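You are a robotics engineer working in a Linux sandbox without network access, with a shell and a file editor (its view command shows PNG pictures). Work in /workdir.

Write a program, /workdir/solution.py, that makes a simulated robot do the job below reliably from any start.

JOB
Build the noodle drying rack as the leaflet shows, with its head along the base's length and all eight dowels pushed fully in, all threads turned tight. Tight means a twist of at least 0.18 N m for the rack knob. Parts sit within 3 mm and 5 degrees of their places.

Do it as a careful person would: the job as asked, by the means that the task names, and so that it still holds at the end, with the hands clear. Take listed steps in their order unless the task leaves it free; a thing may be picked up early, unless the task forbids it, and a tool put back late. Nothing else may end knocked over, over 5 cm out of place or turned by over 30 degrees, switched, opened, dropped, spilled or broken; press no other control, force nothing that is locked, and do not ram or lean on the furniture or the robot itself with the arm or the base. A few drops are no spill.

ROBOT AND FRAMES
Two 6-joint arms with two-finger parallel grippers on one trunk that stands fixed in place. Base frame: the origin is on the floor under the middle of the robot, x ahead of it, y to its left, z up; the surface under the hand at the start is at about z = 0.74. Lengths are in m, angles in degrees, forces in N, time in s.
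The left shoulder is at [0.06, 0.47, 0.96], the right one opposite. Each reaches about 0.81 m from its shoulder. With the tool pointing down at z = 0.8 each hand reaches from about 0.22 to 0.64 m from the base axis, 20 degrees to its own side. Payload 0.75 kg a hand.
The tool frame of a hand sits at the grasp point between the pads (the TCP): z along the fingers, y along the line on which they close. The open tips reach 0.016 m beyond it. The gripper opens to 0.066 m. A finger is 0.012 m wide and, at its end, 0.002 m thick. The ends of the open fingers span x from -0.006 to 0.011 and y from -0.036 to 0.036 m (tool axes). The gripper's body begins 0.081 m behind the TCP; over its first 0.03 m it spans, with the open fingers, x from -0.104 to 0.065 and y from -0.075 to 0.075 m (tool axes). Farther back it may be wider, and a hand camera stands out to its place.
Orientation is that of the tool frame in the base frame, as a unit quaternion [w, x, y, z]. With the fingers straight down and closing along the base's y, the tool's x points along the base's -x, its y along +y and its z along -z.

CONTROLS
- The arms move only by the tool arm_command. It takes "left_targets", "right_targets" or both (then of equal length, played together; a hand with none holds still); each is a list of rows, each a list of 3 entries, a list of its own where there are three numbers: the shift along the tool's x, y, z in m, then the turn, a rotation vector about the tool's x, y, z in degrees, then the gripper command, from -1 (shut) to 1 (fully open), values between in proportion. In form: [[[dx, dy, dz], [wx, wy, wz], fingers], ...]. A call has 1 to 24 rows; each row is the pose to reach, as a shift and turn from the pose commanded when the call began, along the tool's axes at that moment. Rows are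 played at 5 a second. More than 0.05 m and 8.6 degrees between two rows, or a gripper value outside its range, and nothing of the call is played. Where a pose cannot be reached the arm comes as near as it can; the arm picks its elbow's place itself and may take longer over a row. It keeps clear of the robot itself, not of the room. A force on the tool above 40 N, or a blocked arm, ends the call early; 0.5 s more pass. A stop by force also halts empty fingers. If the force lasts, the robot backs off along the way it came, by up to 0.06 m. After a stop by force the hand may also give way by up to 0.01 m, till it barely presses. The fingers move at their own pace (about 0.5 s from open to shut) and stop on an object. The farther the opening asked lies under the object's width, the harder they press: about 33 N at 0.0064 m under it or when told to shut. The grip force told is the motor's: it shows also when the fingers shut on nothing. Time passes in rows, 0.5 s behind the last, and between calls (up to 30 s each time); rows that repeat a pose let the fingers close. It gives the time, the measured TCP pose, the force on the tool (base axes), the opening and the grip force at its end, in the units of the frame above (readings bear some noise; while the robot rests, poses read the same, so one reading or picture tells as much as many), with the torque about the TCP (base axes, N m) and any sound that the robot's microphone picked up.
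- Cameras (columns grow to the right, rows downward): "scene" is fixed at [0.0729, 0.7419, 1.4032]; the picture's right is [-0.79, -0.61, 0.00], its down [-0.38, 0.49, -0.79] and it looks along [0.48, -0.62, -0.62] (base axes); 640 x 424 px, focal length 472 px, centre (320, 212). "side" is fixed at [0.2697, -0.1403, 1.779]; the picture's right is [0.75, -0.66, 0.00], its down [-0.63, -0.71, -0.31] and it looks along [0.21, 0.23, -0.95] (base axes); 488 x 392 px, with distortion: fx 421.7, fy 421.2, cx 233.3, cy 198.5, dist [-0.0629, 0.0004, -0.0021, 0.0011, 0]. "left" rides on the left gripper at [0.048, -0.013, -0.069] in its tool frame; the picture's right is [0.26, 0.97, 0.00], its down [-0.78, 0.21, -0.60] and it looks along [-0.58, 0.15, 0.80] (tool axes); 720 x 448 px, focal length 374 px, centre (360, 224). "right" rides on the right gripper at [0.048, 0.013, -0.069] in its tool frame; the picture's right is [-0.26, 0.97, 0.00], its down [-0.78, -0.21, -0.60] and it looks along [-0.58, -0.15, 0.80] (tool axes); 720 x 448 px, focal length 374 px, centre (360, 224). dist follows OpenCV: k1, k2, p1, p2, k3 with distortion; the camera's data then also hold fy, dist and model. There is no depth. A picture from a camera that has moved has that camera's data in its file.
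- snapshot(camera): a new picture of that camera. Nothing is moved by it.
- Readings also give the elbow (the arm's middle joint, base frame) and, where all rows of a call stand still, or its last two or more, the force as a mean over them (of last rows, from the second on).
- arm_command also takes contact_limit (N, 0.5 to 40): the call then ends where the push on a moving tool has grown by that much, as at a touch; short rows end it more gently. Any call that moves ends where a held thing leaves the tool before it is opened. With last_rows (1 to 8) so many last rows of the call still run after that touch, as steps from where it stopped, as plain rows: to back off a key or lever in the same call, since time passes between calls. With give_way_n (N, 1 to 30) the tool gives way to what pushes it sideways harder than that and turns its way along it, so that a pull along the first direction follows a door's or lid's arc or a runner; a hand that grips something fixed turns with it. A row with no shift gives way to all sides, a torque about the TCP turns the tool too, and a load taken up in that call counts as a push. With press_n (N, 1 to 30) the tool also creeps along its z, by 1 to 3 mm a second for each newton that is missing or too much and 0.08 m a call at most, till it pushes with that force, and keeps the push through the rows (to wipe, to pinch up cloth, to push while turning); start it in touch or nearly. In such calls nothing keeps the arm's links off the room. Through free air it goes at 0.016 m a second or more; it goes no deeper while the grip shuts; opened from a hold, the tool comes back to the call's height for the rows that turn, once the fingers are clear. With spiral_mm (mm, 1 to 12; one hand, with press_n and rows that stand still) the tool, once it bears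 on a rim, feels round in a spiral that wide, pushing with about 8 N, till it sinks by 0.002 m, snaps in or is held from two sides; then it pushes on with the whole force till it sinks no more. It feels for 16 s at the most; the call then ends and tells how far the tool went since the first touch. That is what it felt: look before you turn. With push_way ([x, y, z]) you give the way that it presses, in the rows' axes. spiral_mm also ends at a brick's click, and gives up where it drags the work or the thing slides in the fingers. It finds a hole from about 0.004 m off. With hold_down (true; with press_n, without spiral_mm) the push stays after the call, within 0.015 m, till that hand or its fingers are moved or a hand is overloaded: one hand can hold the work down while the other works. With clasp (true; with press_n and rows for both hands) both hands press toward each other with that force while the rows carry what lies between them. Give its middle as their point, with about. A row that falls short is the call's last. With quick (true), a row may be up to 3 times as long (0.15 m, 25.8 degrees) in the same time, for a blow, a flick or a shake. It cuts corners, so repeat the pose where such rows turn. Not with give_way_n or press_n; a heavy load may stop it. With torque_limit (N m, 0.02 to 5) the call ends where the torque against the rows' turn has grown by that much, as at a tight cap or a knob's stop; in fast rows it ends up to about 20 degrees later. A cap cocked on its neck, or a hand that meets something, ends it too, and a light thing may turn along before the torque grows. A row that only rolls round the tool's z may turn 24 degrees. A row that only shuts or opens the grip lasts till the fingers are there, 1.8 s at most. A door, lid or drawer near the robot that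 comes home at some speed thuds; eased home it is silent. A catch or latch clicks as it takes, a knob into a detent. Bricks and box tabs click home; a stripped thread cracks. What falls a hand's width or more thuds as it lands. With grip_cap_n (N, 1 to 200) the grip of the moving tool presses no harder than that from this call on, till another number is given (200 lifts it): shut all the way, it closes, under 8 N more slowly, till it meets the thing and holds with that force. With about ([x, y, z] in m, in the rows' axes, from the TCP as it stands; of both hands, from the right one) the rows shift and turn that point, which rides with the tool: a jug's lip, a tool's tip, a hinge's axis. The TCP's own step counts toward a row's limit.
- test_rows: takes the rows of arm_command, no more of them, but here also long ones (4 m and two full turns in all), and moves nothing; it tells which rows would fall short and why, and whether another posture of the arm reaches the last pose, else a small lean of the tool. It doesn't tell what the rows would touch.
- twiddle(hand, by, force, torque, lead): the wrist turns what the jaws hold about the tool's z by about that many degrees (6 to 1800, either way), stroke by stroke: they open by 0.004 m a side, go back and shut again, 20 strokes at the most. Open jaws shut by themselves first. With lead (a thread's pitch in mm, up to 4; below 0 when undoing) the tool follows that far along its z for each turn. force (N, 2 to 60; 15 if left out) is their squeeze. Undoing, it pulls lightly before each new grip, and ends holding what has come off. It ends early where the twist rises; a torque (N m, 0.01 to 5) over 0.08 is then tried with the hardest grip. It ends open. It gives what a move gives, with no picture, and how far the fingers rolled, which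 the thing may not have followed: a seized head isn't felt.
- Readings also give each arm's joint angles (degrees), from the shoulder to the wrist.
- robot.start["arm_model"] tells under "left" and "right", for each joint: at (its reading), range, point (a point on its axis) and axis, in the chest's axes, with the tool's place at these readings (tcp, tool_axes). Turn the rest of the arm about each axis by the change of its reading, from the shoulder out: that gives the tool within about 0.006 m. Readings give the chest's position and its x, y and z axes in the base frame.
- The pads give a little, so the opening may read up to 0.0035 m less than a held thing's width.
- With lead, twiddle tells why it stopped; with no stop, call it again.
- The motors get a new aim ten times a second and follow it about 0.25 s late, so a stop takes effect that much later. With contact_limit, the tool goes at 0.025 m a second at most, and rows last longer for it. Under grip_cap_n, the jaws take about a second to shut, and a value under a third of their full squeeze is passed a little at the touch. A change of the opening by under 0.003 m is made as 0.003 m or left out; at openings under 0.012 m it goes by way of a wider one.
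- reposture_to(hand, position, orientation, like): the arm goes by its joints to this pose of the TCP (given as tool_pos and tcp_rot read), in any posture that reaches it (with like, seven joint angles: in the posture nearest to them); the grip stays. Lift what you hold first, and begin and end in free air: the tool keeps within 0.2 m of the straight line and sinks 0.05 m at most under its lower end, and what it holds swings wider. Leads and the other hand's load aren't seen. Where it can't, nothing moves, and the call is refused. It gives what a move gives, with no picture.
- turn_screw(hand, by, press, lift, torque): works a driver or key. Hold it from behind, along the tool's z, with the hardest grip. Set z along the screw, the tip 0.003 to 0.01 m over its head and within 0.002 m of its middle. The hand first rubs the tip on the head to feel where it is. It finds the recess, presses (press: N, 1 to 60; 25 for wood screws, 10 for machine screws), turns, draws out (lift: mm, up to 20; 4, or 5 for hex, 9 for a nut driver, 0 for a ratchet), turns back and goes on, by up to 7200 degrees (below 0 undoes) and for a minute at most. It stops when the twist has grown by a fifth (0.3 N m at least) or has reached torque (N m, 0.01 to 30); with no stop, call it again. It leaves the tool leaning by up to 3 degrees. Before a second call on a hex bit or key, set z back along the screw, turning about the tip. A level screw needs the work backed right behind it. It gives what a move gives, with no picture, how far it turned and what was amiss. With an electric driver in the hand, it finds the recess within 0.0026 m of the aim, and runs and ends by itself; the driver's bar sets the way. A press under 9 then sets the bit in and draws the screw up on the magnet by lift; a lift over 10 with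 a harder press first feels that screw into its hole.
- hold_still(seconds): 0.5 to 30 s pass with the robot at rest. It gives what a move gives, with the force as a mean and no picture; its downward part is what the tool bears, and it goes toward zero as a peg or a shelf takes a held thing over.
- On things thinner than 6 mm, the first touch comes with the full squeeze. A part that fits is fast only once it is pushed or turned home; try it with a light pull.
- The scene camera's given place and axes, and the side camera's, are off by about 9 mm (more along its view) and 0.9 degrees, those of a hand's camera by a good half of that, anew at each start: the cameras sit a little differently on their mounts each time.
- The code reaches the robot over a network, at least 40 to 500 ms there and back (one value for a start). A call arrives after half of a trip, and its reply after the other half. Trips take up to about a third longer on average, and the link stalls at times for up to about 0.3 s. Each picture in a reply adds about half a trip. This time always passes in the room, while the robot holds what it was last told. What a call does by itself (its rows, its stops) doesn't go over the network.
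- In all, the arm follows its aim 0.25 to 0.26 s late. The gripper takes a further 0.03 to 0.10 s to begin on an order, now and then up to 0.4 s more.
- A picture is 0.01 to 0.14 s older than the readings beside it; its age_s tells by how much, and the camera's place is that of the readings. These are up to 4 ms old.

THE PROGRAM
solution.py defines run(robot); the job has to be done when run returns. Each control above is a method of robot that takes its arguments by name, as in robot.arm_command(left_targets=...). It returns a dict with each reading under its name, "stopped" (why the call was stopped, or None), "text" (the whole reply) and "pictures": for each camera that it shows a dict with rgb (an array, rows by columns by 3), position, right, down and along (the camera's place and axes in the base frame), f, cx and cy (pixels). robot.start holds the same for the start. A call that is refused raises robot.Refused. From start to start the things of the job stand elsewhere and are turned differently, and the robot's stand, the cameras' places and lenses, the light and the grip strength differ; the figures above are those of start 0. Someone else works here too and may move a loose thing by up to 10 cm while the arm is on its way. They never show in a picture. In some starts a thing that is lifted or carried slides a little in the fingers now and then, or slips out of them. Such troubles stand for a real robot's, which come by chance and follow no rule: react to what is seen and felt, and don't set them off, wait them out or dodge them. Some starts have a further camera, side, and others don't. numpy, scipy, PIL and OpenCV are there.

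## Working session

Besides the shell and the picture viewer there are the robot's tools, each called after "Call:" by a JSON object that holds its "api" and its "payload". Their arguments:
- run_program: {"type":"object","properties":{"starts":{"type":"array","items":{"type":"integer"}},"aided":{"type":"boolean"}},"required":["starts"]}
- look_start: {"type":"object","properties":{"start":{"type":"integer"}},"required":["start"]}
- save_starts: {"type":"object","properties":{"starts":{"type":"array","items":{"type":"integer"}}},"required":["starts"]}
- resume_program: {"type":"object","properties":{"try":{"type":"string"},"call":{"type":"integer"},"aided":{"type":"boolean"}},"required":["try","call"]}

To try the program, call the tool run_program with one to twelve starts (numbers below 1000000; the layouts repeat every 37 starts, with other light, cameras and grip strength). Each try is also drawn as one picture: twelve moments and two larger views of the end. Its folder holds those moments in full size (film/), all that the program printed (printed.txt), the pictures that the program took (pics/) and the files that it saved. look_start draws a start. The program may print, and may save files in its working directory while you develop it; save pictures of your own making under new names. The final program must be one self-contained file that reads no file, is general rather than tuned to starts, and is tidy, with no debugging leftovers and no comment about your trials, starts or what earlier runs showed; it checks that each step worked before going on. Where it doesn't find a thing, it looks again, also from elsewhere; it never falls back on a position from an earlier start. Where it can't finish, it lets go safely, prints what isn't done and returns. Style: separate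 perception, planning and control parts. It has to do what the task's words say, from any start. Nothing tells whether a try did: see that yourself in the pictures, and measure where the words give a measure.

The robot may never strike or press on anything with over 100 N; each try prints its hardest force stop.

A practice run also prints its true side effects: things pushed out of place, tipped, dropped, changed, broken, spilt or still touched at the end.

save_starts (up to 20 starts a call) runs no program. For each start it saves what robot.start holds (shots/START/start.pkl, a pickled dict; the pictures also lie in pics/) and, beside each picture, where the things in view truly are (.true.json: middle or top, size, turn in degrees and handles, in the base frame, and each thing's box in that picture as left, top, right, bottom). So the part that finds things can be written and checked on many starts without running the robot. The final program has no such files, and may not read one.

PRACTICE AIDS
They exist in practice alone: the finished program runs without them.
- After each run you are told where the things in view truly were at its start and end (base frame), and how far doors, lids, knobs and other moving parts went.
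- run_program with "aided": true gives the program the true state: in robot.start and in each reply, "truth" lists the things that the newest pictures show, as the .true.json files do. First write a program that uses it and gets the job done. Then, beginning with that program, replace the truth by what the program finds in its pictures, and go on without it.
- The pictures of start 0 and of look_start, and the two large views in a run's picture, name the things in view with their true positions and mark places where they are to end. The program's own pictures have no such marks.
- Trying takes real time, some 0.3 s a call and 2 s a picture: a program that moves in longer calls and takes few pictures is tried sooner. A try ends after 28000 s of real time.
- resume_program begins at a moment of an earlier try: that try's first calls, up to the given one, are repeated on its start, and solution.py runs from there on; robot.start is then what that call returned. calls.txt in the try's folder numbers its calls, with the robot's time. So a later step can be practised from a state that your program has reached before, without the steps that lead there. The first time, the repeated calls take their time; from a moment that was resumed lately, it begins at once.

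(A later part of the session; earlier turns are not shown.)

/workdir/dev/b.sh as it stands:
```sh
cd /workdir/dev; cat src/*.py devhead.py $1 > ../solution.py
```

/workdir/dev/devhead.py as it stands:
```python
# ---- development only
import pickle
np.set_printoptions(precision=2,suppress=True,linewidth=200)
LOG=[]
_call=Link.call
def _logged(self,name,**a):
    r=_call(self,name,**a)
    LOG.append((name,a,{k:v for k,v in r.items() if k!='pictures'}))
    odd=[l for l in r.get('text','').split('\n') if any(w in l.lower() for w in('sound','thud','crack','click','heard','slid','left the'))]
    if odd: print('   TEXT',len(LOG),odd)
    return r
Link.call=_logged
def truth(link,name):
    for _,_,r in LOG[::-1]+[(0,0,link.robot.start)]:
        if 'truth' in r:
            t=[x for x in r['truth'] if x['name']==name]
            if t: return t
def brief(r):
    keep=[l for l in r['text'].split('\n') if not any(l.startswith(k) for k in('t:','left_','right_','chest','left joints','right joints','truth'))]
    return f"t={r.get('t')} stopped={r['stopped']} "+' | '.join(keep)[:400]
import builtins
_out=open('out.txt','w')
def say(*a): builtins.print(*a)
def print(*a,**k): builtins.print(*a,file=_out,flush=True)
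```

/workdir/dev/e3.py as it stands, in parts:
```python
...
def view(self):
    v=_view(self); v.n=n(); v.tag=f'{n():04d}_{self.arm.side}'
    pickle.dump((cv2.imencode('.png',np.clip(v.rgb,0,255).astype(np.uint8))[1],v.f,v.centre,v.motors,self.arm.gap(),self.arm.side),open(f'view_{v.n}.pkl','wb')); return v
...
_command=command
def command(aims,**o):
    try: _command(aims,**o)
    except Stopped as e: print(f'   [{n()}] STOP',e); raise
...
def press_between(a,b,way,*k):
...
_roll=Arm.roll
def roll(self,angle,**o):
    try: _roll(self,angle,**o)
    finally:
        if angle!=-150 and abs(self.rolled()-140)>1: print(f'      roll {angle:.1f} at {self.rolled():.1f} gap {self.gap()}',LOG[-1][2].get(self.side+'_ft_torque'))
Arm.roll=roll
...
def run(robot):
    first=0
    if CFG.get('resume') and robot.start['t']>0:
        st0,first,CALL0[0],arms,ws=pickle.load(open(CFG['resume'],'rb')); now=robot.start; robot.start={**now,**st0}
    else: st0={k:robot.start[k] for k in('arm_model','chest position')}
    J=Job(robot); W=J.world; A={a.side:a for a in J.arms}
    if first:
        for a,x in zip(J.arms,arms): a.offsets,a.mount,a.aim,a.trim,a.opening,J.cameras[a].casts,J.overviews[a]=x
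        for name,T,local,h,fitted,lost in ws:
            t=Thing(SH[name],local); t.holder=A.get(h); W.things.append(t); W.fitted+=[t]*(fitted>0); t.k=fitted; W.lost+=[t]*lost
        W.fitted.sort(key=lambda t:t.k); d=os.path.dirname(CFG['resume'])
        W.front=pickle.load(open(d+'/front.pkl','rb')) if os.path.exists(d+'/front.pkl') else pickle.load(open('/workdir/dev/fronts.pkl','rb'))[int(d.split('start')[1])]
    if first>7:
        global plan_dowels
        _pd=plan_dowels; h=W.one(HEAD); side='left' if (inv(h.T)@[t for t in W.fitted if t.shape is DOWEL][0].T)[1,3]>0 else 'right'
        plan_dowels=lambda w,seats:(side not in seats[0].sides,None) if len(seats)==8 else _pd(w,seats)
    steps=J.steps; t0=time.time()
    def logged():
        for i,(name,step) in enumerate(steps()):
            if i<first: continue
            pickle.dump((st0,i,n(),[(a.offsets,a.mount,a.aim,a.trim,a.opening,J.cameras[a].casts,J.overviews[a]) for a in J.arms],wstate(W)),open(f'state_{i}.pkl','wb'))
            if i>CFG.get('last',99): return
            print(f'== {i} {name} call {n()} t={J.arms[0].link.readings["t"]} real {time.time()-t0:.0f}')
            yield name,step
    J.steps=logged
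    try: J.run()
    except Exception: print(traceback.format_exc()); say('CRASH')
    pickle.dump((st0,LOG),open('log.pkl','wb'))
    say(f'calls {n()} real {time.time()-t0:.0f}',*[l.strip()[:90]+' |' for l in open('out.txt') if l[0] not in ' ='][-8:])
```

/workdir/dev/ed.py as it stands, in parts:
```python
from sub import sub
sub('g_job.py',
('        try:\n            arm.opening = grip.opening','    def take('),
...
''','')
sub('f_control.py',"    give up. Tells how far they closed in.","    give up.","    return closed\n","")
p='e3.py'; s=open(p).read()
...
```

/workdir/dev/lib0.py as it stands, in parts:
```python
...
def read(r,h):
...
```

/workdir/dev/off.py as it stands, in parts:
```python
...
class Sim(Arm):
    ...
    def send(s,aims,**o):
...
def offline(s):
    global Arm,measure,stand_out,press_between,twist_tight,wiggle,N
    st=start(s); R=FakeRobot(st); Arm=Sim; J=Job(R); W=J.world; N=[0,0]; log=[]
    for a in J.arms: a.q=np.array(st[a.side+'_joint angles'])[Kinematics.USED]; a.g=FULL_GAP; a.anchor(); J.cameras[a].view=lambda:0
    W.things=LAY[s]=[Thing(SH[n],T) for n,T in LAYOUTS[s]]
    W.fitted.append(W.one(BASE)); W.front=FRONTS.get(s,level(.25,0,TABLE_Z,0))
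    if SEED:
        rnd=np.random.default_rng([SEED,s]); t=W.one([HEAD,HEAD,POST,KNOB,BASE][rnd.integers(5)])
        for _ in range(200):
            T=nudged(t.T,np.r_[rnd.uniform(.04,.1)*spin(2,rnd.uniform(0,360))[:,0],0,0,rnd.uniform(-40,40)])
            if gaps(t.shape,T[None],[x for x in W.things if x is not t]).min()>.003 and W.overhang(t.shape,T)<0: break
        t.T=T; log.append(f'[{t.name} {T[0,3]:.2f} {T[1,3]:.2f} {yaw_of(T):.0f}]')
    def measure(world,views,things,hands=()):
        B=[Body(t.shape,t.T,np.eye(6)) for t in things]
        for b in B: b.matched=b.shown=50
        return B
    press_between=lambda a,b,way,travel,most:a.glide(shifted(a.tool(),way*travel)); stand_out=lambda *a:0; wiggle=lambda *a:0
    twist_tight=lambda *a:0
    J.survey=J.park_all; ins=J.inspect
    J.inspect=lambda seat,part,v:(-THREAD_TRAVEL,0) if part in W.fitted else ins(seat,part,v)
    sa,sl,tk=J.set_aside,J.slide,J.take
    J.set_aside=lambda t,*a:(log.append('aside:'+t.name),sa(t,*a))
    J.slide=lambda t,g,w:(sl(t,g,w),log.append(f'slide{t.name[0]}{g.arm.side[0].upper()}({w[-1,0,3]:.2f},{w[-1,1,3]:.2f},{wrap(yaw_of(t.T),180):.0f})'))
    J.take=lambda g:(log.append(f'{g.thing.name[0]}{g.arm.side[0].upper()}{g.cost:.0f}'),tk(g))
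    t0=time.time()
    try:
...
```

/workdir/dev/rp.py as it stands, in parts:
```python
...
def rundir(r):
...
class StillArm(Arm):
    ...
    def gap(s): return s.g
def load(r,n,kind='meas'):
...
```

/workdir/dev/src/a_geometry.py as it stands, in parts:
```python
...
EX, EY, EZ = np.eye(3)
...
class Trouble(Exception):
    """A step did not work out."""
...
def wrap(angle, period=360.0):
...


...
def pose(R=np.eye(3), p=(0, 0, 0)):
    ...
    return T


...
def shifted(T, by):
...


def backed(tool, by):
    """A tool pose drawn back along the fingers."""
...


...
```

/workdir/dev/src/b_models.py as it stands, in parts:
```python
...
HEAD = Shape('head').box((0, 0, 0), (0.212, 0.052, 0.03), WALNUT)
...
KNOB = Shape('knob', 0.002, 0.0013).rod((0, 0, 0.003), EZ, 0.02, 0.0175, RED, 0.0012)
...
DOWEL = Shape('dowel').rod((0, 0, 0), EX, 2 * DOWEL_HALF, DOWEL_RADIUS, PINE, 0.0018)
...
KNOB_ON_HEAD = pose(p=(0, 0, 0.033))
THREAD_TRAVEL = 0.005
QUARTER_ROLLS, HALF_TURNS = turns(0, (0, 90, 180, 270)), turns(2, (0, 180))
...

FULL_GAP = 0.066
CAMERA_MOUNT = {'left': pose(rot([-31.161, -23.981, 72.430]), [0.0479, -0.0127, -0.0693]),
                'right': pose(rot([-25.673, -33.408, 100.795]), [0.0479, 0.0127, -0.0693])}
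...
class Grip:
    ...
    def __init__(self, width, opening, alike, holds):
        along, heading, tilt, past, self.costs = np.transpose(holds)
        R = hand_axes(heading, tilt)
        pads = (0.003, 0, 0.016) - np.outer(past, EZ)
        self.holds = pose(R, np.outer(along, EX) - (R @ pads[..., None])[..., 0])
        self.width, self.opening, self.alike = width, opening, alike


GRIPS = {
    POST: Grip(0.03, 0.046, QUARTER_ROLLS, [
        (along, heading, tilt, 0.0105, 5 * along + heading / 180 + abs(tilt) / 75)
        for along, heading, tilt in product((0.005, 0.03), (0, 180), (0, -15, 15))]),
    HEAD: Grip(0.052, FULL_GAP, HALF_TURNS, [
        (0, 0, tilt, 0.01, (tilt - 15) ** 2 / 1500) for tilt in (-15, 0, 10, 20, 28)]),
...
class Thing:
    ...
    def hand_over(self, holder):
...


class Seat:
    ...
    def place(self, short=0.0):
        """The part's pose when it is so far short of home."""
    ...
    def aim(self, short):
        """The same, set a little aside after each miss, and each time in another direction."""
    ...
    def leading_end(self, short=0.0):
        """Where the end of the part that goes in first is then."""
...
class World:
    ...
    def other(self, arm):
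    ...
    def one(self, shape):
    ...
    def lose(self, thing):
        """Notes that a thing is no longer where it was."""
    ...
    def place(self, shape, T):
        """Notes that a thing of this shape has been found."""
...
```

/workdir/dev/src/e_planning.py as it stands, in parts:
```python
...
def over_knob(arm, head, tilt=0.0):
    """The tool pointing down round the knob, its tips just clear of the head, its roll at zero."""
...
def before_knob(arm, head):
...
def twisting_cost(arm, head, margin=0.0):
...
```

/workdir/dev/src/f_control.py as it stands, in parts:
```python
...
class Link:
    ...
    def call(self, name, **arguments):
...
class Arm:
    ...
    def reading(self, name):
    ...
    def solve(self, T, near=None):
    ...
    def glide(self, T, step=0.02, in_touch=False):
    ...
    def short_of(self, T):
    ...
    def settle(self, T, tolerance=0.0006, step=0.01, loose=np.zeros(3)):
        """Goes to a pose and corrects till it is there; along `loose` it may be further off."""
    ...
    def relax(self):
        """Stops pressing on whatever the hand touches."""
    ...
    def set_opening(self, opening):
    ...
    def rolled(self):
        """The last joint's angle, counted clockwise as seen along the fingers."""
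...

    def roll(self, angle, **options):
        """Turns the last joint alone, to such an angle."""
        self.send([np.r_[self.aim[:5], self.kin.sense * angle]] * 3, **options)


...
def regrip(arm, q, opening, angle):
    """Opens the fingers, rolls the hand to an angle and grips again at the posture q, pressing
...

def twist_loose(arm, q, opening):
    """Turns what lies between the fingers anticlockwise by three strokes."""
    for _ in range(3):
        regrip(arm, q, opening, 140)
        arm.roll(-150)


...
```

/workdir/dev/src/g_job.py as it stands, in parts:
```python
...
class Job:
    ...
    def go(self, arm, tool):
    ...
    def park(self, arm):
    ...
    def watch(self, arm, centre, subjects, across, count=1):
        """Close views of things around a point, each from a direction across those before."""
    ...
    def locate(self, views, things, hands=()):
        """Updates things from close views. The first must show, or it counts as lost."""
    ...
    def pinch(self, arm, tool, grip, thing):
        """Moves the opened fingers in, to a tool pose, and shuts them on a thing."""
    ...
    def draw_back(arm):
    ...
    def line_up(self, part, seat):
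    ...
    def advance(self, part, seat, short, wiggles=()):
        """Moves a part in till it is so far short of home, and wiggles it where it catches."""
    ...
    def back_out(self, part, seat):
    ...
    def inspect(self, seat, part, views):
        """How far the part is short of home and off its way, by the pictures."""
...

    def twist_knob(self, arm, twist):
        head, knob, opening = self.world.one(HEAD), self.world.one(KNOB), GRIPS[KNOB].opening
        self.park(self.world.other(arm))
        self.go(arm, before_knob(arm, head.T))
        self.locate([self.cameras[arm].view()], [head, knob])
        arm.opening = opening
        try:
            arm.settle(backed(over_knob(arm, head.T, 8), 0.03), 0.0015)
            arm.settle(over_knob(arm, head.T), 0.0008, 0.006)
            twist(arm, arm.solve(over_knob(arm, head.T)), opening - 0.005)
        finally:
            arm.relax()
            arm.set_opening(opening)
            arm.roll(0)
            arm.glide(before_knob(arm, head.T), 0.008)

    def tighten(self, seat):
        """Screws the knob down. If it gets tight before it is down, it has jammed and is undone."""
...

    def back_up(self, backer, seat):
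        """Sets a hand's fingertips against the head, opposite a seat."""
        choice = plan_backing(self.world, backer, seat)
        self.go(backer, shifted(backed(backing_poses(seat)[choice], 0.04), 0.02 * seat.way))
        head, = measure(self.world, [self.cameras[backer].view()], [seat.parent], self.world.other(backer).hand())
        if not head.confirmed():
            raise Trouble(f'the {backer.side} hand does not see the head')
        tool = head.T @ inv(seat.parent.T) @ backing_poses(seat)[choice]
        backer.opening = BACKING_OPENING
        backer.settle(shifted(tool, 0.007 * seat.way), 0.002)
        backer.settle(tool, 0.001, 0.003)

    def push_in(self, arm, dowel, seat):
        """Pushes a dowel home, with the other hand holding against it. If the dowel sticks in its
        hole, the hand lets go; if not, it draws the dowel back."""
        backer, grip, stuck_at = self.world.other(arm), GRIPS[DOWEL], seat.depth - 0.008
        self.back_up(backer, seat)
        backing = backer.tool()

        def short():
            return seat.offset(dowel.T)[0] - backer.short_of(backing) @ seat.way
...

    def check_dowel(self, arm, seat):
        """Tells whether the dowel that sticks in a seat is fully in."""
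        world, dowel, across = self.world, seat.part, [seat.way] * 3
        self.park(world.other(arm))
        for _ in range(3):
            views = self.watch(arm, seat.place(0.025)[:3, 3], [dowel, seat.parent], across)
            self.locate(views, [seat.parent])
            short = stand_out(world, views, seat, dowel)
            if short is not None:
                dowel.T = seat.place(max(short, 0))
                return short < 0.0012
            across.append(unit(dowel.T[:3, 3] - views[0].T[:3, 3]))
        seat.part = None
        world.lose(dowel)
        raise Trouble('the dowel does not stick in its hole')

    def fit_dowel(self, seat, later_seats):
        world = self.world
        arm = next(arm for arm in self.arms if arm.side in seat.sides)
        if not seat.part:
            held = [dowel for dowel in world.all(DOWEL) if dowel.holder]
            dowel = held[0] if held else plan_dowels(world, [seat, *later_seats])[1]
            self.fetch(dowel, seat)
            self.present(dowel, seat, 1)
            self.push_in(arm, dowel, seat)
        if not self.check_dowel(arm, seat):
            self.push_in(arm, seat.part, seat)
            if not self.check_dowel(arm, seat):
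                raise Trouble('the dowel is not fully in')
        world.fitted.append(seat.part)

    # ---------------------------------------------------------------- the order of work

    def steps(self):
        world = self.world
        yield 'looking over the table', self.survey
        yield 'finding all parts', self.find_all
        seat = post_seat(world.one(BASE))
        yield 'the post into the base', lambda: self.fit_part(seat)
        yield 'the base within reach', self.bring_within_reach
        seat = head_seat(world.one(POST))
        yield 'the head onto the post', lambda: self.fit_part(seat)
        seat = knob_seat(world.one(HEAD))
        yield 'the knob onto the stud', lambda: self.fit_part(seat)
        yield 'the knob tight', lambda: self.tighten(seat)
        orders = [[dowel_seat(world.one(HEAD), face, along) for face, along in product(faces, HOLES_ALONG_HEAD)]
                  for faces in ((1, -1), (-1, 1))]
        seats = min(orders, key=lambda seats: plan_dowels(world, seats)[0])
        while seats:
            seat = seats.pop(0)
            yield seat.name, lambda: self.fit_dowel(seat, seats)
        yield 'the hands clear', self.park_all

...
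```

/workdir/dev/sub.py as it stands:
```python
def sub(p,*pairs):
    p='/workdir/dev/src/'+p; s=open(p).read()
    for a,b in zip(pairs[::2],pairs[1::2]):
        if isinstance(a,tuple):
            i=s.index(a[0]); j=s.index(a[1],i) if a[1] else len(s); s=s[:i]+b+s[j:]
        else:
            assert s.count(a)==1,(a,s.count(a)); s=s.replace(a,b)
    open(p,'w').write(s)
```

```bash
cd /workdir/dev; python - <<'E'
from rp import *
st0,LOG=pickle.load(open(rundir('39:23')+'/log.pkl','rb'))
for i,(name,a,rep) in enumerate(LOG):
    if name=='snapshot' and 160<i<560:
        T={x['name']:x for x in rep['truth']}
        if 'rack knob' in T: print(i+1,[(k[5:],T[k]['centre'],T[k]['yaw']) for k in('rack knob','rack head','rack base') if k in T])
        if i>420: break
print(T['rack knob'])
E
sed -n '/^== 6/,/^== 7/p' ../runs/039_start23/out.txt | grep -v "  roll" | cut -c1-150 | head -30; cat ../runs/039_start23/printed.txt | head -20; ls ../runs/039_start23 | grep -v -E "^(view|meas|state|find)_"
```

```text
163 [('knob', [0.346, -0.049, 1.01], 9.0), ('head', [0.344, -0.047, 0.955], -82.0), ('base', [0.343, -0.047, 0.757], -82.0)]
164 [('knob', [0.346, -0.049, 1.01], 9.0), ('head', [0.344, -0.047, 0.955], -82.0), ('base', [0.343, -0.047, 0.757], -82.0)]
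180 [('knob', [0.343, -0.047, 0.988], 9.0), ('head', [0.343, -0.047, 0.955], -82.0), ('base', [0.343, -0.047, 0.757], -82.0)]
181 [('knob', [0.343, -0.047, 0.988], 9.0), ('head', [0.343, -0.047, 0.955], -82.0), ('base', [0.343, -0.047, 0.757], -82.0)]
184 [('knob', [0.343, -0.047, 0.988], 9.0), ('head', [0.343, -0.047, 0.955], -82.0), ('base', [0.343, -0.047, 0.757], -82.0)]
368 [('knob', [0.325, -0.031, 0.983], -41.0), ('head', [0.325, -0.031, 0.955], -90.0), ('base', [0.325, -0.031, 0.757], -90.0)]
371 [('knob', [0.325, -0.031, 0.983], -41.0), ('head', [0.325, -0.031, 0.955], -90.0), ('base', [0.325, -0.031, 0.757], -90.0)]
373 [('knob', [0.325, -0.031, 0.983], -41.0), ('head', [0.325, -0.031, 0.955], -90.0), ('base', [0.325, -0.031, 0.757], -90.0)]
376 [('knob', [0.325, -0.031, 0.983], -41.0), ('head', [0.325, -0.031, 0.955], -90.0), ('base', [0.325, -0.031, 0.757], -90.0)]
455 [('knob', [0.321, -0.036, 0.983], -56.0), ('head', [0.321, -0.036, 0.955], -94.0), ('base', [0.321, -0.036, 0.757], -94.0)]
{'name': 'rack knob', 'centre': [0.321, -0.036, 0.983], 'size': [0.036, 0.036, 0.026], 'yaw': -56.0, 'tilt': 0, 'foot_top_z': [0.97, 0.996]}
== 6 the knob tight call 181 t=411.2 real 369
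   [184] measure head 50/53x9/9 d=[ 0.6 -2.7 -1.4] 0.2deg knob 54/58x51/55 d=[ 0.3 -3.1 -0.4] 0.3deg relerr [-0.2 -0.5  1. ]
   [247] STOP a move was stopped: stopped in row 10 (right hand): the torque grew by the amount asked; the commanded pose is now the measured one
   [263] STOP a move was stopped: stopped in row 3 (right hand): the torque grew by the amount asked; the commanded pose is now the measured one
   [279] STOP a move was stopped: stopped in row 2 (right hand): the torque grew by the amount asked; the commanded pose is now the measured one
   [295] STOP a move was stopped: stopped in row 2 (right hand): the torque grew by the amount asked; the commanded pose is now the measured one
   [311] STOP a move was stopped: stopped in row 2 (right hand): the torque grew by the amount asked; the commanded pose is now the measured one
   [327] STOP a move was stopped: stopped in row 2 (right hand): the torque grew by the amount asked; the commanded pose is now the measured one
   [343] STOP a move was stopped: stopped in row 2 (right hand): the torque grew by the amount asked; the commanded pose is now the measured one
   [359] STOP a move was stopped: stopped in row 3 (right hand): the torque grew by the amount asked; the commanded pose is now the measured one
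   TEXT 361 ['stopped in row 3 (right hand): the held thing left the tool; the commanded pose is now the measured one']
   [362] STOP a move was stopped: stopped in row 3 (right hand): the held thing left the tool; the commanded pose is now the measured one
the knob tight: a move was stopped: stopped in row 3 (right hand): the held thing left the tool; the commanded pose is now the measured one
   [368] measure head 16/65x7/11 d=[-0.1  4.   0.1] 1.3deg knob 2/48x2/45 d=[-9.7 -0.3 -0.7] 0.1deg relerr [-10.5  -8.3   4.2]
the knob tight: the head is not where it was
   [373] find_missing: still {}
   [376] measure head 58/62x3/4 d=[ 2.3 -1.1  1.2] 0.4deg knob 58/58x54/54 d=[ 0.5 -2.7 -1.1] 0.1deg relerr [-1.9 -1.6  2.7]
   [394] STOP a move was stopped: stopped in row 2 (right hand): the torque grew by the amount asked; the commanded pose is now the measured one
   [410] STOP a move was stopped: stopped in row 3 (right hand): the torque grew by the amount asked; the commanded pose is now the measured one
   [426] STOP a move was stopped: stopped in row 3 (right hand): the torque grew by the amount asked; the commanded pose is now the measured one
   [442] STOP a move was stopped: stopped in row 3 (right hand): the torque grew by the amount asked; the commanded pose is now the measured one
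   TEXT 448 ['stopped in row 3 (right hand): the held thing left the tool; the commanded pose is now the measured one']
   [449] STOP a move was stopped: stopped in row 3 (right hand): the held thing left the tool; the commanded pose is now the measured one
the knob tight: a move was stopped: stopped in row 3 (right hand): the held thing left the tool; the commanded pose is now the measured one
   [455] measure head 60/63x6/7 d=[-3.  -5.2 -0. ] 3.5deg knob 53/56x49/52 d=[-4.6 -5.9 -3. ] 0.2deg relerr [-1.7 -0.7  2. ]
   [469] STOP a move was stopped: stopped in row 3 (right hand): the torque grew by the amount asked; the commanded pose is now the measured one
   [485] STOP a move was stopped: stopped in row 3 (right hand): the torque grew by the amount asked; the commanded pose is now the measured one
   [501] STOP a move was stopped: stopped in row 3 (right hand): the torque grew by the amount asked; the commanded pose is now the measured one
   [517] STOP a move was stopped: stopped in row 3 (right hand): the torque grew by the amount asked; the commanded pose is now the measured one
   [533] STOP a move was stopped: stopped in row 3 (right hand): the torque grew by the amount asked; the commanded pose is now the measured one
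calls 976 real 1578 the knob tight: a move was stopped: stopped in row 3 (right hand): the held thing left the | the knob tight: the head is not where it was | the knob tight: a move was stopped: stopped in row 3 (right hand): the held thing left the | the knob tight: a move was stopped: stopped in row 3 (right hand): the held thing left the | the knob tight: a move was stopped: stopped in row 1 (right hand): the held thing left the | The rack is built. |
calls.txt
film
film.png
front.pkl
log.pkl
out.txt
pics
printed.txt
solution.py
```

```bash
cd /workdir/dev; python - <<'E'
from rp import *
for d in sorted(glob.glob('/workdir/runs/03[239]_start*')):
    st0,LOG=pickle.load(open(d+'/log.pkl','rb')); a=b=None
    for i,(name,_,rep) in enumerate(LOG):
        T={x['name']:x for x in rep.get('truth',[])}
        if name=='snapshot' and 'rack knob' in T and 'rack head' in T:
            z=T['rack knob']['centre'][2]; r=T['rack knob']['yaw']-T['rack head']['yaw']
            if z==.988: a=r
            if z==.983: b=r
    if a is not None and b is not None: print(d[-11:],wrap(a-b),end='; ')
E
cat > e4.py <<'E'
def snap(arm):
    r=arm.link.call('snapshot',camera='scene'); T={x['name']:x for x in r.get('truth',[])}
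    k,h,b=[T.get('rack '+n,{}) for n in('knob','head','base')]
    return k.get('yaw',0)-h.get('yaw',0),h.get('yaw'),b.get('yaw'),b.get('centre')
def twist_tight(arm,q,opening):
    say(snap(arm)); r0=snap(arm)[0]
    for _ in range(7):
        regrip(arm,q,opening,-150); arm.roll(140,torque_limit=.2)
    regrip(arm,q,opening,-150); arm.roll(-40); say(snap(arm))
    for k in range(45):
        asked=arm.rolled()+3; arm.roll(asked); s=snap(arm)
        say(f'{arm.rolled():.1f} lag {asked-arm.rolled():.1f} T {arm.reading("ft_torque")[2]} gap {arm.gap()} turned {wrap(r0-s[0])} head {s[1]} base {s[2]}')
    raise RuntimeError
E
echo "dict(resume='/workdir/runs/039_start23/state_6.pkl',last=6)" > cfg.txt; sh b.sh "e3.py e4.py"
```

```text
/032_start1 33.0; 032_start10 62.0; 032_start11 76.0; 032_start12 41.0; 032_start13 83.0; 032_start14 19.0; /032_start4 8.0; /032_start5 39.0; /032_start6 86.0; /032_start8 24.0; 033_start16 37.0; 033_start18 36.0; 033_start19 17.0; 033_start20 78.0; 033_start21 32.0; 033_start22 80.0; /033_start7 49.0; /033_start9 -83.0; 039_start15 44.0; 039_start17 25.0; 039_start19 38.0; 039_start23 55.0; 039_start24 39.0; 039_start25 19.0; 039_start26 30.0; 039_start27 31.0; 039_start28 45.0; 039_start29 21.0; 039_start30 33.0; 039_start31 28.0; 
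```

Call:
{"api": "resume_program", "payload": {"try": "039_start23", "call": 181, "aided": true}}

```text
start 23: the program ran to its end; ended at 632 s after 165 calls; force stops 0; side effects: none; picture: runs/040_start23/film.png
truly, at the start (base frame, m): rack base middle [0.535, 0.04, 0.757], turned -14.0 degrees; rack post middle [0.329, 0.269, 0.755], turned 78.0 degrees; rack head middle [0.296, -0.265, 0.755], turned 7.0 degrees; dowel middle [0.469, 0.292, 0.764], turned -99.0 degrees; dowel middle [0.506, 0.286, 0.764], turned -99.0 degrees; dowel middle [0.544, 0.28, 0.764], turned -99.0 degrees; dowel middle [0.581, 0.274, 0.764], turned -99.0 degrees; dowel middle [0.475, -0.199, 0.764], turned -90.0 degrees; dowel middle [0.514, -0.199, 0.764], turned -90.0 degrees; dowel middle [0.552, -0.198, 0.764], turned -90.0 degrees; dowel middle [0.59, -0.198, 0.764], turned -90.0 degrees; rack knob middle [0.371, 0.095, 0.753], turned 120.0 degrees; dowel rest middle [0.524, 0.283, 0.751], turned -99.0 degrees; dowel rest middle [0.533, -0.199, 0.751], turned -90.0 degrees
truly, at the end (base frame, m): rack base middle [0.343, -0.047, 0.757], turned -82.0 degrees; rack post middle [0.343, -0.047, 0.865], turned -83.0 degrees; rack head middle [0.343, -0.047, 0.955], turned -83.0 degrees; dowel middle [0.469, 0.292, 0.764], turned -99.0 degrees; dowel middle [0.506, 0.286, 0.764], turned -99.0 degrees; dowel middle [0.544, 0.28, 0.764], turned -99.0 degrees; dowel middle [0.581, 0.274, 0.764], turned -99.0 degrees; dowel middle [0.475, -0.199, 0.764], turned -90.0 degrees; dowel middle [0.514, -0.199, 0.764], turned -90.0 degrees; dowel middle [0.552, -0.198, 0.764], turned -90.0 degrees; dowel middle [0.59, -0.198, 0.764], turned -90.0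 degrees; rack knob middle [0.343, -0.047, 0.983], turned -62.0 degrees; dowel rest middle [0.533, -0.199, 0.751], turned -90.0 degrees
ead -83.0 base -82.0
-16.9 lag 0.3 T 0.09 gap 0.0338 turned -4.0 head -83.0 base -82.0
-14.3 lag 0.4 T 0.06 gap 0.0338 turned -1.0 head -83.0 base -82.0
-11.8 lag 0.5 T 0.05 gap 0.0338 turned 1.0 head -83.0 base -82.0
-9.1 lag 0.2 T 0.03 gap 0.0338 turned 4.0 head -83.0 base -82.0
-6.7 lag 0.6 T 0.04 gap 0.0338 turned 6.0 head -83.0 base -82.0
-4.3 lag 0.6 T 0.06 gap 0.0338 turned 9.0 head -83.0 base -82.0
-1.8 lag 0.5 T 0.03 gap 0.0338 turned 11.0 head -83.0 base -82.0
0.8 lag 0.4 T 0.09 gap 0.0338 turned 14.0 head -83.0 base -82.0
3.3 lag 0.5 T 0.06 gap 0.0338 turned 16.0 head -83.0 base -82.0
5.7 lag 0.6 T 0.03 gap 0.0338 turned 19.0 head -83.0 base -82.0
8.5 lag 0.2 T 0.08 gap 0.0338 turned 21.0 head -83.0 base -82.0
11.1 lag 0.4 T 0.04 gap 0.0338 turned 24.0 head -83.0 base -82.0
13.5 lag 0.6 T 0.07 gap 0.0338 turned 26.0 head -83.0 base -82.0
16.0 lag 0.5 T 0.05 gap 0.0338 turned 29.0 head -83.0 base -82.0
18.5 lag 0.5 T 0.06 gap 0.0338 turned 32.0 head -83.0 base -82.0
20.9 lag 0.6 T 0.05 gap 0.0338 turned 34.0 head -83.0 base -82.0
23.5 lag 0.4 T 0.09 gap 0.0338 turned 37.0 head -83.0 base -82.0
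26.0 lag 0.5 T 0.04 gap 0.0338 turned 39.0 head -83.0 base -82.0
28.7 lag 0.3 T 0.01 gap 0.0338 turned 42.0 head -83.0 base -82.0
31.5 lag 0.2 T 0.01 gap 0.0338 turned 45.0 head -83.0 base -82.0
34.3 lag 0.2 T 0.04 gap 0.0338 turned 47.0 head -83.0 base -82.0
36.8 lag 0.4 T 0.08 gap 0.0338 turned 50.0 head -83.0 base -82.0
38.9 lag 1.0 T 0.13 gap 0.0338 turned 51.0 head -84.0 base -82.0
41.0 lag 0.9 T 0.18 gap 0.0338 turned 53.0 head -84.0 base -82.0
42.7 lag 1.3 T 0.24 gap 0.0338 turned 55.0 head -84.0 base -82.0
44.4 lag 1.3 T 0.22 gap 0.0338 turned 56.0 head -84.0 base -82.0
46.2 lag 1.3 T 0.28 gap 0.0338 turned 58.0 head -84.0 base -82.0
47.9 lag 1.2 T 0.31 gap 0.0338 turned 60.0 head -84.0 base -82.0
49.4 lag 1.5 T 0.34 gap 0.0338 turned 61.0 head -84.0 base -82.0
50.6 lag 1.9 T 0.37 gap 0.0338 turned 63.0 head -84.0 base -82.0
51.8 lag 1.7 T 0.41 gap 0.0338 turned 64.0 head -84.0 base -82.0
53.1 lag 1.7 T 0.44 gap 0.0338 turned 65.0 head -84.0 base -82.0
54.3 lag 1.8 T 0.52 gap 0.0338 turned 66.0 head -84.0 base -82.0
55.2 lag 2.1 T 0.48 gap 0.0338 turned 67.0 head -84.0 base -82.0
56.1 lag 2.1 T 0.46 gap 0.0338 turned 68.0 head -84.0 base -82.0
57.2 lag 1.9 T 0.49 gap 0.0338 turned 69.0 head -84.0 base -82.0
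58.0 lag 2.2 T 0.5 gap 0.0338 turned 70.0 head -84.0 base -82.0
CRASH
calls 346 real 221 Traceback (most recent call last): | RuntimeError |  |
```

```bash
cd /workdir/dev; python - <<'E'
from rp import *
for r,a,b in(('39:23',236,270),('39:27',0,0)):
    st0,LOG=pickle.load(open(rundir(r)+'/log.pkl','rb'))
    for i in range(a,b):
        name,arg,rep=LOG[i]
        if name=='snapshot': continue
        print(i+1,name[:5],len(arg.get('right_targets',[])),rep['right_tool_pos'],rep['right_contact_force'],rep['right_ft_torque'][2],rep['right_joint angles'][6],rep['right_finger_gap'],rep['right_grip_force'],(rep['stopped'] or '')[:20])
st0,LOG=pickle.load(open(rundir('40:23')+'/log.pkl','rb'))
for i in list(range(58,68))+list(range(len(LOG)-46,len(LOG)-4)):
        name,arg,rep=LOG[i]
        if name=='snapshot': continue
        print(i+1,name[:5],len(arg.get('right_targets',[])),rep['right_tool_pos'],rep['right_contact_force'],rep['right_ft_torque'][2],rep['right_joint angles'][6],rep['right_finger_gap'],rep['right_grip_force'],(rep['stopped'] or '')[:20])
E
```

```text
237 arm_c 3 [0.3476, -0.0622, 0.9997] [4.5, 5.3, 3.7] 0.04 -150.0 0.0346 21.6 
238 arm_c 3 [0.3474, -0.0622, 0.9998] [-0.2, 0.0, 6.0] 0.02 -150.0 0.0346 21.8 
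239 arm_c 16 [0.3472, -0.0622, 0.9993] [2.5, 4.2, 7.8] 0.04 139.3 0.0346 21.7 
240 arm_c 3 [0.3473, -0.0621, 0.9994] [-10.2, -12.5, -3.1] 0.07 139.6 0.0346 21.7 
241 arm_c 3 [0.3483, -0.0611, 0.9989] [5.2, 7.3, 3.7] 0.02 139.6 0.0476 0.1 
242 arm_c 16 [0.3482, -0.0618, 0.9998] [4.6, 6.3, 3.4] -0.01 -149.7 0.0476 0.1 
243 arm_c 3 [0.3481, -0.0618, 0.9996] [4.5, 5.7, 3.1] 0.01 -149.7 0.0476 0.1 
244 arm_c 3 [0.3479, -0.0617, 0.9995] [5.8, 5.6, 3.6] -0.05 -149.8 0.0341 22.0 
245 arm_c 3 [0.3478, -0.0616, 0.9997] [-5.8, -6.9, -0.1] -0.06 -150.0 0.0341 21.8 
246 arm_c 16 [0.3454, -0.0618, 1.0] [-3.7, -3.2, 5.2] -0.33 20.2 0.0317 21.5 stopped in row 10 (r
247 repos 0 [0.3453, -0.0617, 1.0001] [-3.4, -4.3, 0.1] -0.05 20.2 0.0317 22.0 
248 arm_c 3 [0.3448, -0.0614, 1.0001] [-0.1, -0.4, 0.7] 0.27 21.8 0.0312 21.5 
249 arm_c 3 [0.3444, -0.0612, 1.0001] [7.3, 9.5, 9.0] 0.15 23.7 0.0307 21.6 
250 arm_c 3 [0.3441, -0.0613, 1.0001] [6.4, 8.5, 7.2] 0.17 25.3 0.0302 21.7 
251 arm_c 3 [0.3437, -0.0612, 1.0001] [6.0, 9.2, 7.2] 0.16 27.2 0.0294 22.2 
252 arm_c 3 [0.3434, -0.0609, 1.0001] [5.9, 8.6, 8.3] 0.17 29.2 0.0286 21.3 
253 arm_c 3 [0.3432, -0.0608, 1.0002] [3.2, 5.5, 4.4] 0.15 31.0 0.0281 22.0 
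254 arm_c 3 [0.343, -0.0609, 1.0003] [-5.2, -6.9, -0.7] 0.17 32.7 0.0276 22.1 
255 arm_c 3 [0.3427, -0.0613, 1.0003] [-6.0, -6.5, -0.7] 0.21 34.2 0.0273 21.8 
256 arm_c 3 [0.3428, -0.0612, 1.0002] [-1.4, 1.0, 2.8] 0.28 34.3 0.0273 22.3 
257 arm_c 3 [0.3458, -0.0614, 1.0005] [-5.6, -5.7, -3.0] 0.04 35.2 0.0473 0.0 
258 arm_c 11 [0.3462, -0.0619, 1.0008] [-2.0, -2.0, -1.5] 0.01 -149.5 0.0473 0.0 
259 arm_c 3 [0.3462, -0.0618, 1.0009] [-2.2, -1.7, -0.4] -0.05 -149.5 0.0473 0.1 
260 arm_c 3 [0.3464, -0.0618, 1.0006] [0.8, 0.2, 2.4] -0.03 -150.0 0.0348 22.1 
261 arm_c 3 [0.3469, -0.0618, 1.0006] [0.9, 3.4, 7.7] -0.01 -150.0 0.0348 21.9 
262 arm_c 16 [0.3497, -0.0633, 1.0] [3.6, 4.5, 3.7] -0.5 -142.0 0.0343 21.8 stopped in row 3 (ri
263 repos 0 [0.3498, -0.0633, 1.0] [5.9, 7.8, 6.7] 0.06 -142.6 0.0335 22.3 
264 arm_c 3 [0.3498, -0.0632, 1.0] [2.2, 0.6, 1.1] 0.22 -141.0 0.0335 21.7 
265 arm_c 3 [0.35, -0.0632, 1.0] [1.1, -0.5, 0.2] 0.26 -139.6 0.0333 21.9 
266 arm_c 3 [0.3502, -0.0632, 1.0] [1.3, 0.9, 0.1] 0.29 -138.0 0.033 21.7 
267 arm_c 3 [0.3506, -0.0632, 0.9999] [9.3, 11.1, 8.4] 0.25 -136.4 0.0328 21.9 
268 arm_c 3 [0.3506, -0.0633, 1.0001] [-4.8, -6.5, -5.8] 0.31 -135.1 0.0325 22.4 
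269 arm_c 3 [0.3511, -0.0632, 1.0] [8.8, 10.0, 8.8] 0.3 -133.6 0.0325 22.0 
270 arm_c 3 [0.3511, -0.0634, 1.0001] [-4.4, -8.2, -0.2] 0.31 -132.3 0.0322 22.1 
59 arm_c 16 [0.3479, -0.0613, 1.0013] [-0.1, 1.6, -0.3] -0.02 -149.7 0.0465 0.2 
60 arm_c 3 [0.3483, -0.0617, 1.0012] [3.4, 3.5, 2.0] -0.05 -149.9 0.0465 0.1 
61 arm_c 3 [0.3483, -0.0618, 1.0011] [2.1, 4.5, 2.9] -0.01 -149.9 0.0346 22.3 
62 arm_c 3 [0.3482, -0.0617, 1.0008] [7.1, 8.0, 9.6] 0.0 -149.9 0.0346 21.8 
63 arm_c 16 [0.3468, -0.062, 1.0002] [-0.5, 0.0, 4.1] 0.08 139.3 0.0343 21.9 
64 arm_c 3 [0.3468, -0.062, 1.0003] [-5.5, -6.6, -1.3] 0.08 139.6 0.0343 21.9 
65 arm_c 3 [0.3469, -0.062, 1.0005] [-5.2, -7.4, -4.1] 0.04 140.0 0.0473 0.0 
66 arm_c 16 [0.3472, -0.0613, 1.0021] [-6.5, -8.4, -3.9] -0.07 -149.8 0.0473 0.0 
67 arm_c 3 [0.3474, -0.0611, 1.0018] [3.0, 1.9, 1.6] -0.02 -149.9 0.0473 0.1 
68 arm_c 3 [0.3475, -0.0611, 1.0016] [5.2, 7.6, 5.5] 0.01 -149.9 0.0338 21.8 
120 arm_c 3 [0.348, -0.0623, 1.0011] [-2.1, -2.6, 3.9] 0.09 23.5 0.0338 21.9 
122 arm_c 3 [0.348, -0.0623, 1.001] [-1.4, -3.2, 4.3] 0.04 26.0 0.0338 21.4 
124 arm_c 3 [0.348, -0.0623, 1.001] [-2.5, -4.1, 3.9] 0.01 28.7 0.0338 21.9 
126 arm_c 3 [0.3476, -0.0622, 1.001] [-3.8, -5.5, 2.0] 0.01 31.5 0.0338 22.3 
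128 arm_c 3 [0.3476, -0.0622, 1.001] [-2.2, -2.6, 4.2] 0.04 34.2 0.0338 21.9 
130 arm_c 3 [0.3476, -0.0622, 1.001] [-2.6, -3.8, 3.7] 0.08 36.8 0.0338 22.4 
132 arm_c 3 [0.3476, -0.0623, 1.001] [5.2, 7.2, 11.6] 0.13 38.9 0.0338 21.3 
134 arm_c 3 [0.3475, -0.0623, 1.001] [-3.9, -6.7, 2.3] 0.18 40.9 0.0338 22.2 
136 arm_c 3 [0.3475, -0.0622, 1.001] [-4.1, -5.7, 2.8] 0.24 42.7 0.0338 22.6 
138 arm_c 3 [0.3476, -0.0622, 1.001] [-5.1, -6.5, 1.4] 0.22 44.4 0.0338 22.2 
140 arm_c 3 [0.3476, -0.0622, 1.001] [-2.6, -4.8, 3.6] 0.28 46.0 0.0338 22.0 
142 arm_c 3 [0.3474, -0.0621, 1.001] [-0.8, -1.7, 6.2] 0.31 47.9 0.0338 22.0 
144 arm_c 3 [0.3474, -0.0621, 1.001] [-1.2, -3.1, 4.1] 0.34 49.4 0.0338 21.8 
146 arm_c 3 [0.3474, -0.0621, 1.001] [2.5, 2.5, 8.8] 0.37 50.5 0.0338 21.5 
148 arm_c 3 [0.3473, -0.0622, 1.0009] [5.0, 5.6, 11.6] 0.41 51.8 0.0338 21.9 
150 arm_c 3 [0.3471, -0.0622, 1.0009] [6.5, 7.6, 13.3] 0.44 53.1 0.0338 22.0 
152 arm_c 3 [0.3471, -0.0622, 1.0009] [5.4, 4.2, 9.9] 0.52 54.2 0.0338 21.9 
154 arm_c 3 [0.3471, -0.0621, 1.001] [-3.4, -5.6, 2.7] 0.48 55.2 0.0338 21.7 
156 arm_c 3 [0.3471, -0.0621, 1.001] [-2.9, -5.2, 4.6] 0.46 56.0 0.0338 21.8 
158 arm_c 3 [0.3471, -0.0621, 1.001] [-1.5, -3.8, 4.4] 0.49 57.1 0.0338 21.9 
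160 arm_c 3 [0.3471, -0.0618, 1.0011] [5.2, 5.4, 10.8] 0.5 57.9 0.0338 22.0 
```

```bash
cd /workdir/dev; export OMP_NUM_THREADS=1; python - <<'E'
from sub import sub
sub('f_control.py',
('    def roll(self, angle','def command('),
'''    def roll(self, angle, pace=20, **options):
        """Turns the last joint alone to such an angle, by `pace` degrees a row."""
        goal = np.r_[self.aim[:5], self.kin.sense * angle]
        count = int(abs(goal[5] - self.aim[5]) / pace) + 1
        self.send([*np.linspace(self.aim, goal, count + 1)[1:], goal, goal], **options)

    def twist(self):
        """The torque that resists a clockwise roll."""
        return -self.tool()[:3, 2] @ self.reading('ft_torque')


''',
('def twist_loose',None),
'''def unscrew(arm, q, opening):
    """Turns what lies between the fingers anticlockwise by three strokes."""
    for _ in range(3):
        regrip(arm, q, opening, 140)
        arm.roll(-150, 10)


def screw_down(arm, q, opening):
    """Turns what lies between the fingers clockwise, stroke by stroke, till it begins to resist."""
    for _ in range(10):
        regrip(arm, q, opening, -150)
        try:
            arm.roll(140, 6.5, torque_limit=0.17)
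        except Stopped:
            return
    raise Trouble('the thread does not take')


def screw_tight(arm, q, opening):
    """Turns it on in small steps till the twist is well above what is asked, the wrist's own
    friction taken off. It grips anew when it begins to roll out of the pads."""
    for _ in range(3):
        regrip(arm, q, opening, -12)
        gap = arm.gap()
        while arm.rolled() < 25 and arm.gap() > gap - 0.002:
            asked = arm.rolled() + 3.5
            arm.roll(asked)
            if arm.twist() > 2 * TIGHT_TWIST or asked - arm.rolled() > 3:
                return arm.roll(arm.rolled())
    raise Trouble('the knob does not get tight')


''')
sub('b_models.py','THREAD_TRAVEL = 0.005','THREAD_TRAVEL, TIGHT_TWIST = 0.005, 0.18',
"FULL_GAP = 0.066\n","FULL_GAP, PAD_MIDDLE = 0.066, 0.003\n","pads = (0.003, 0, 0.016)","pads = (PAD_MIDDLE, 0, 0.016)")
sub('g_job.py',
('    def twist_knob','    def back_up'),
'''    def twist_knob(self, twist, off_axis=0.0):
        """Lets a hand twist the knob, with the pads so far to the side of its axis."""
        head, knob, opening = self.world.one(HEAD), self.world.one(KNOB), GRIPS[KNOB].opening
        arm = min(self.arms, key=lambda arm: twisting_cost(arm, head.T))
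        self.park(self.world.other(arm))
        self.go(arm, before_knob(arm, head.T))
        self.locate([self.cameras[arm].view()], [head, knob])
        tool = over_knob(arm, head.T) @ pose(p=-off_axis * EX)
        arm.opening = opening
        try:
            arm.settle(backed(over_knob(arm, head.T, 8), 0.03), 0.0015)
            arm.settle(tool, 0.0008, 0.006)
            twist(arm, arm.solve(tool), opening - 0.005)
        finally:
            arm.relax()
            arm.set_opening(opening)
            arm.roll(0)
            arm.glide(before_knob(arm, head.T), 0.008)
        return arm

    def screw_knob_down(self, seat):
        """If the knob resists before it is down, it has jammed and is undone."""
        world, knob = self.world, self.world.one(KNOB)
        arm = self.twist_knob(screw_down)
        knob.T = seat.place(-THREAD_TRAVEL / 2)
        views = self.watch(world.other(arm), seat.leading_end(), [knob, seat.parent], [seat.way] * 2)
        offset = self.inspect(seat, knob, [*views, self.cameras[arm].view()])
        if offset is None:
            raise Trouble('the knob is not seen well')
        if offset[0] > 0.002 - THREAD_TRAVEL:
            self.twist_knob(unscrew)
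            raise Trouble('the knob jammed on its thread')
        knob.T = seat.place(-THREAD_TRAVEL)

''',
('    def push_in','    def check_dowel'),
'''    def push_in(self, dowel, seat):
        """Pushes a dowel home, with the other hand holding against it. The hand lets go only if
        it gets there; if not, it draws the dowel back."""
        arm, backer = dowel.holder, self.world.other(dowel.holder)
        self.back_up(backer, seat)
        backing = backer.tool()

        def short():
            return seat.offset(dowel.T)[0] - backer.short_of(backing) @ seat.way

        try:
            if short() > seat.depth:
                self.line_up(dowel, seat)
                self.advance(dowel, seat, seat.depth - 0.005)
            before = np.inf
            while 0.005 < short() < before - 0.002 or before == np.inf:
                before = short()
                press_between(arm, backer, seat.way, before, before - seat.depth + 0.007)
            if short() > 0.005:
                raise Trouble('the dowel did not go into its hole')
            dowel.hand_over(None)
            dowel.T, seat.part = seat.place(), dowel
            self.world.fitted.append(dowel)
            arm.set_opening(GRIPS[DOWEL].opening)
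        except Trouble:
            if dowel.holder:
                self.back_out(dowel, seat)
            raise
        finally:
            backer.glide(shifted(backer.tool(), 0.015 * seat.way + 0.04 * EZ), 0.01)
        self.draw_back(arm)

    def push_again(self, arm, seat):
        """Takes hold of the dowel that sticks in a seat and pushes it further."""
        dowel, grip = seat.part, GRIPS[DOWEL]
        self.go(arm, backed(dowel.T @ grip.holds[0], 0.05))
        self.pinch(arm, dowel.T @ grip.holds[0], grip, dowel)
        self.world.fitted.remove(dowel)
        seat.part = None
        dowel.hand_over(arm)
        self.push_in(dowel, seat)

''',
'''        seat.part = None
        world.lose(dowel)
''','''        seat.part = None
        world.fitted.remove(dowel)
        world.lose(dowel)
''',
('            self.push_in(arm, dowel, seat)\n        if not','    # ---------------------------------------------------------------- the order'),
'''            self.push_in(dowel, seat)
        if not self.check_dowel(arm, seat):
            self.push_again(arm, seat)
            if not self.check_dowel(arm, seat):
                raise Trouble('the dowel is not fully in')

''',
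"        yield 'the knob tight', lambda: self.tighten(seat)\n",
"""        yield 'the knob down', lambda: self.screw_knob_down(seat)
        yield 'the knob tight', lambda: self.twist_knob(screw_tight, PAD_MIDDLE)
""")
s=open('e3.py').read()
s=s.replace("def roll(self,angle,**o):\n    try: _roll(self,angle,**o)","def roll(self,angle,*k,**o):\n    try: _roll(self,angle,*k,**o)").replace("if first>7:","if first>8:")
s=s.replace("if angle!=-150 and abs(self.rolled()-140)>1: print(f'      roll {angle:.1f} at {self.rolled():.1f} gap {self.gap()}',LOG[-1][2].get(self.side+'_ft_torque'))","if angle not in(-150,0) and abs(self.rolled()-140)>1: print(f'      roll {angle:.1f} at {self.rolled():.1f} gap {self.gap()} twist {self.twist():.2f}')")
open('e3.py','w').write(s)
s=open('off.py').read()
s=s.replace("twist_tight,wiggle","screw_down,screw_tight,wiggle").replace("twist_tight=lambda","screw_down=screw_tight=lambda")
open('off.py','w').write(s)
E
python off.py 24; grep -n "asked - arm" src/f_control.py; grep -h "check_dowel" ../runs/03[239]_start*/out.txt | awk '{print $3, int($4+10.5)-10}' | sort | uniq -c
```

```text
24 pL1 slidebR(0.37,-0.06,18) slidehL(0.54,-0.05,86) hR2 kL1 dL1 dL0 dL1 dL0 dR1 dR1 dR0 dR1 [242, 2784] 14s
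284:            if arm.twist() > 2 * TIGHT_TWIST or asked - arm.rolled() > 3:
      2 False 10
      5 False 9
    228 True 0
     15 True 1
```

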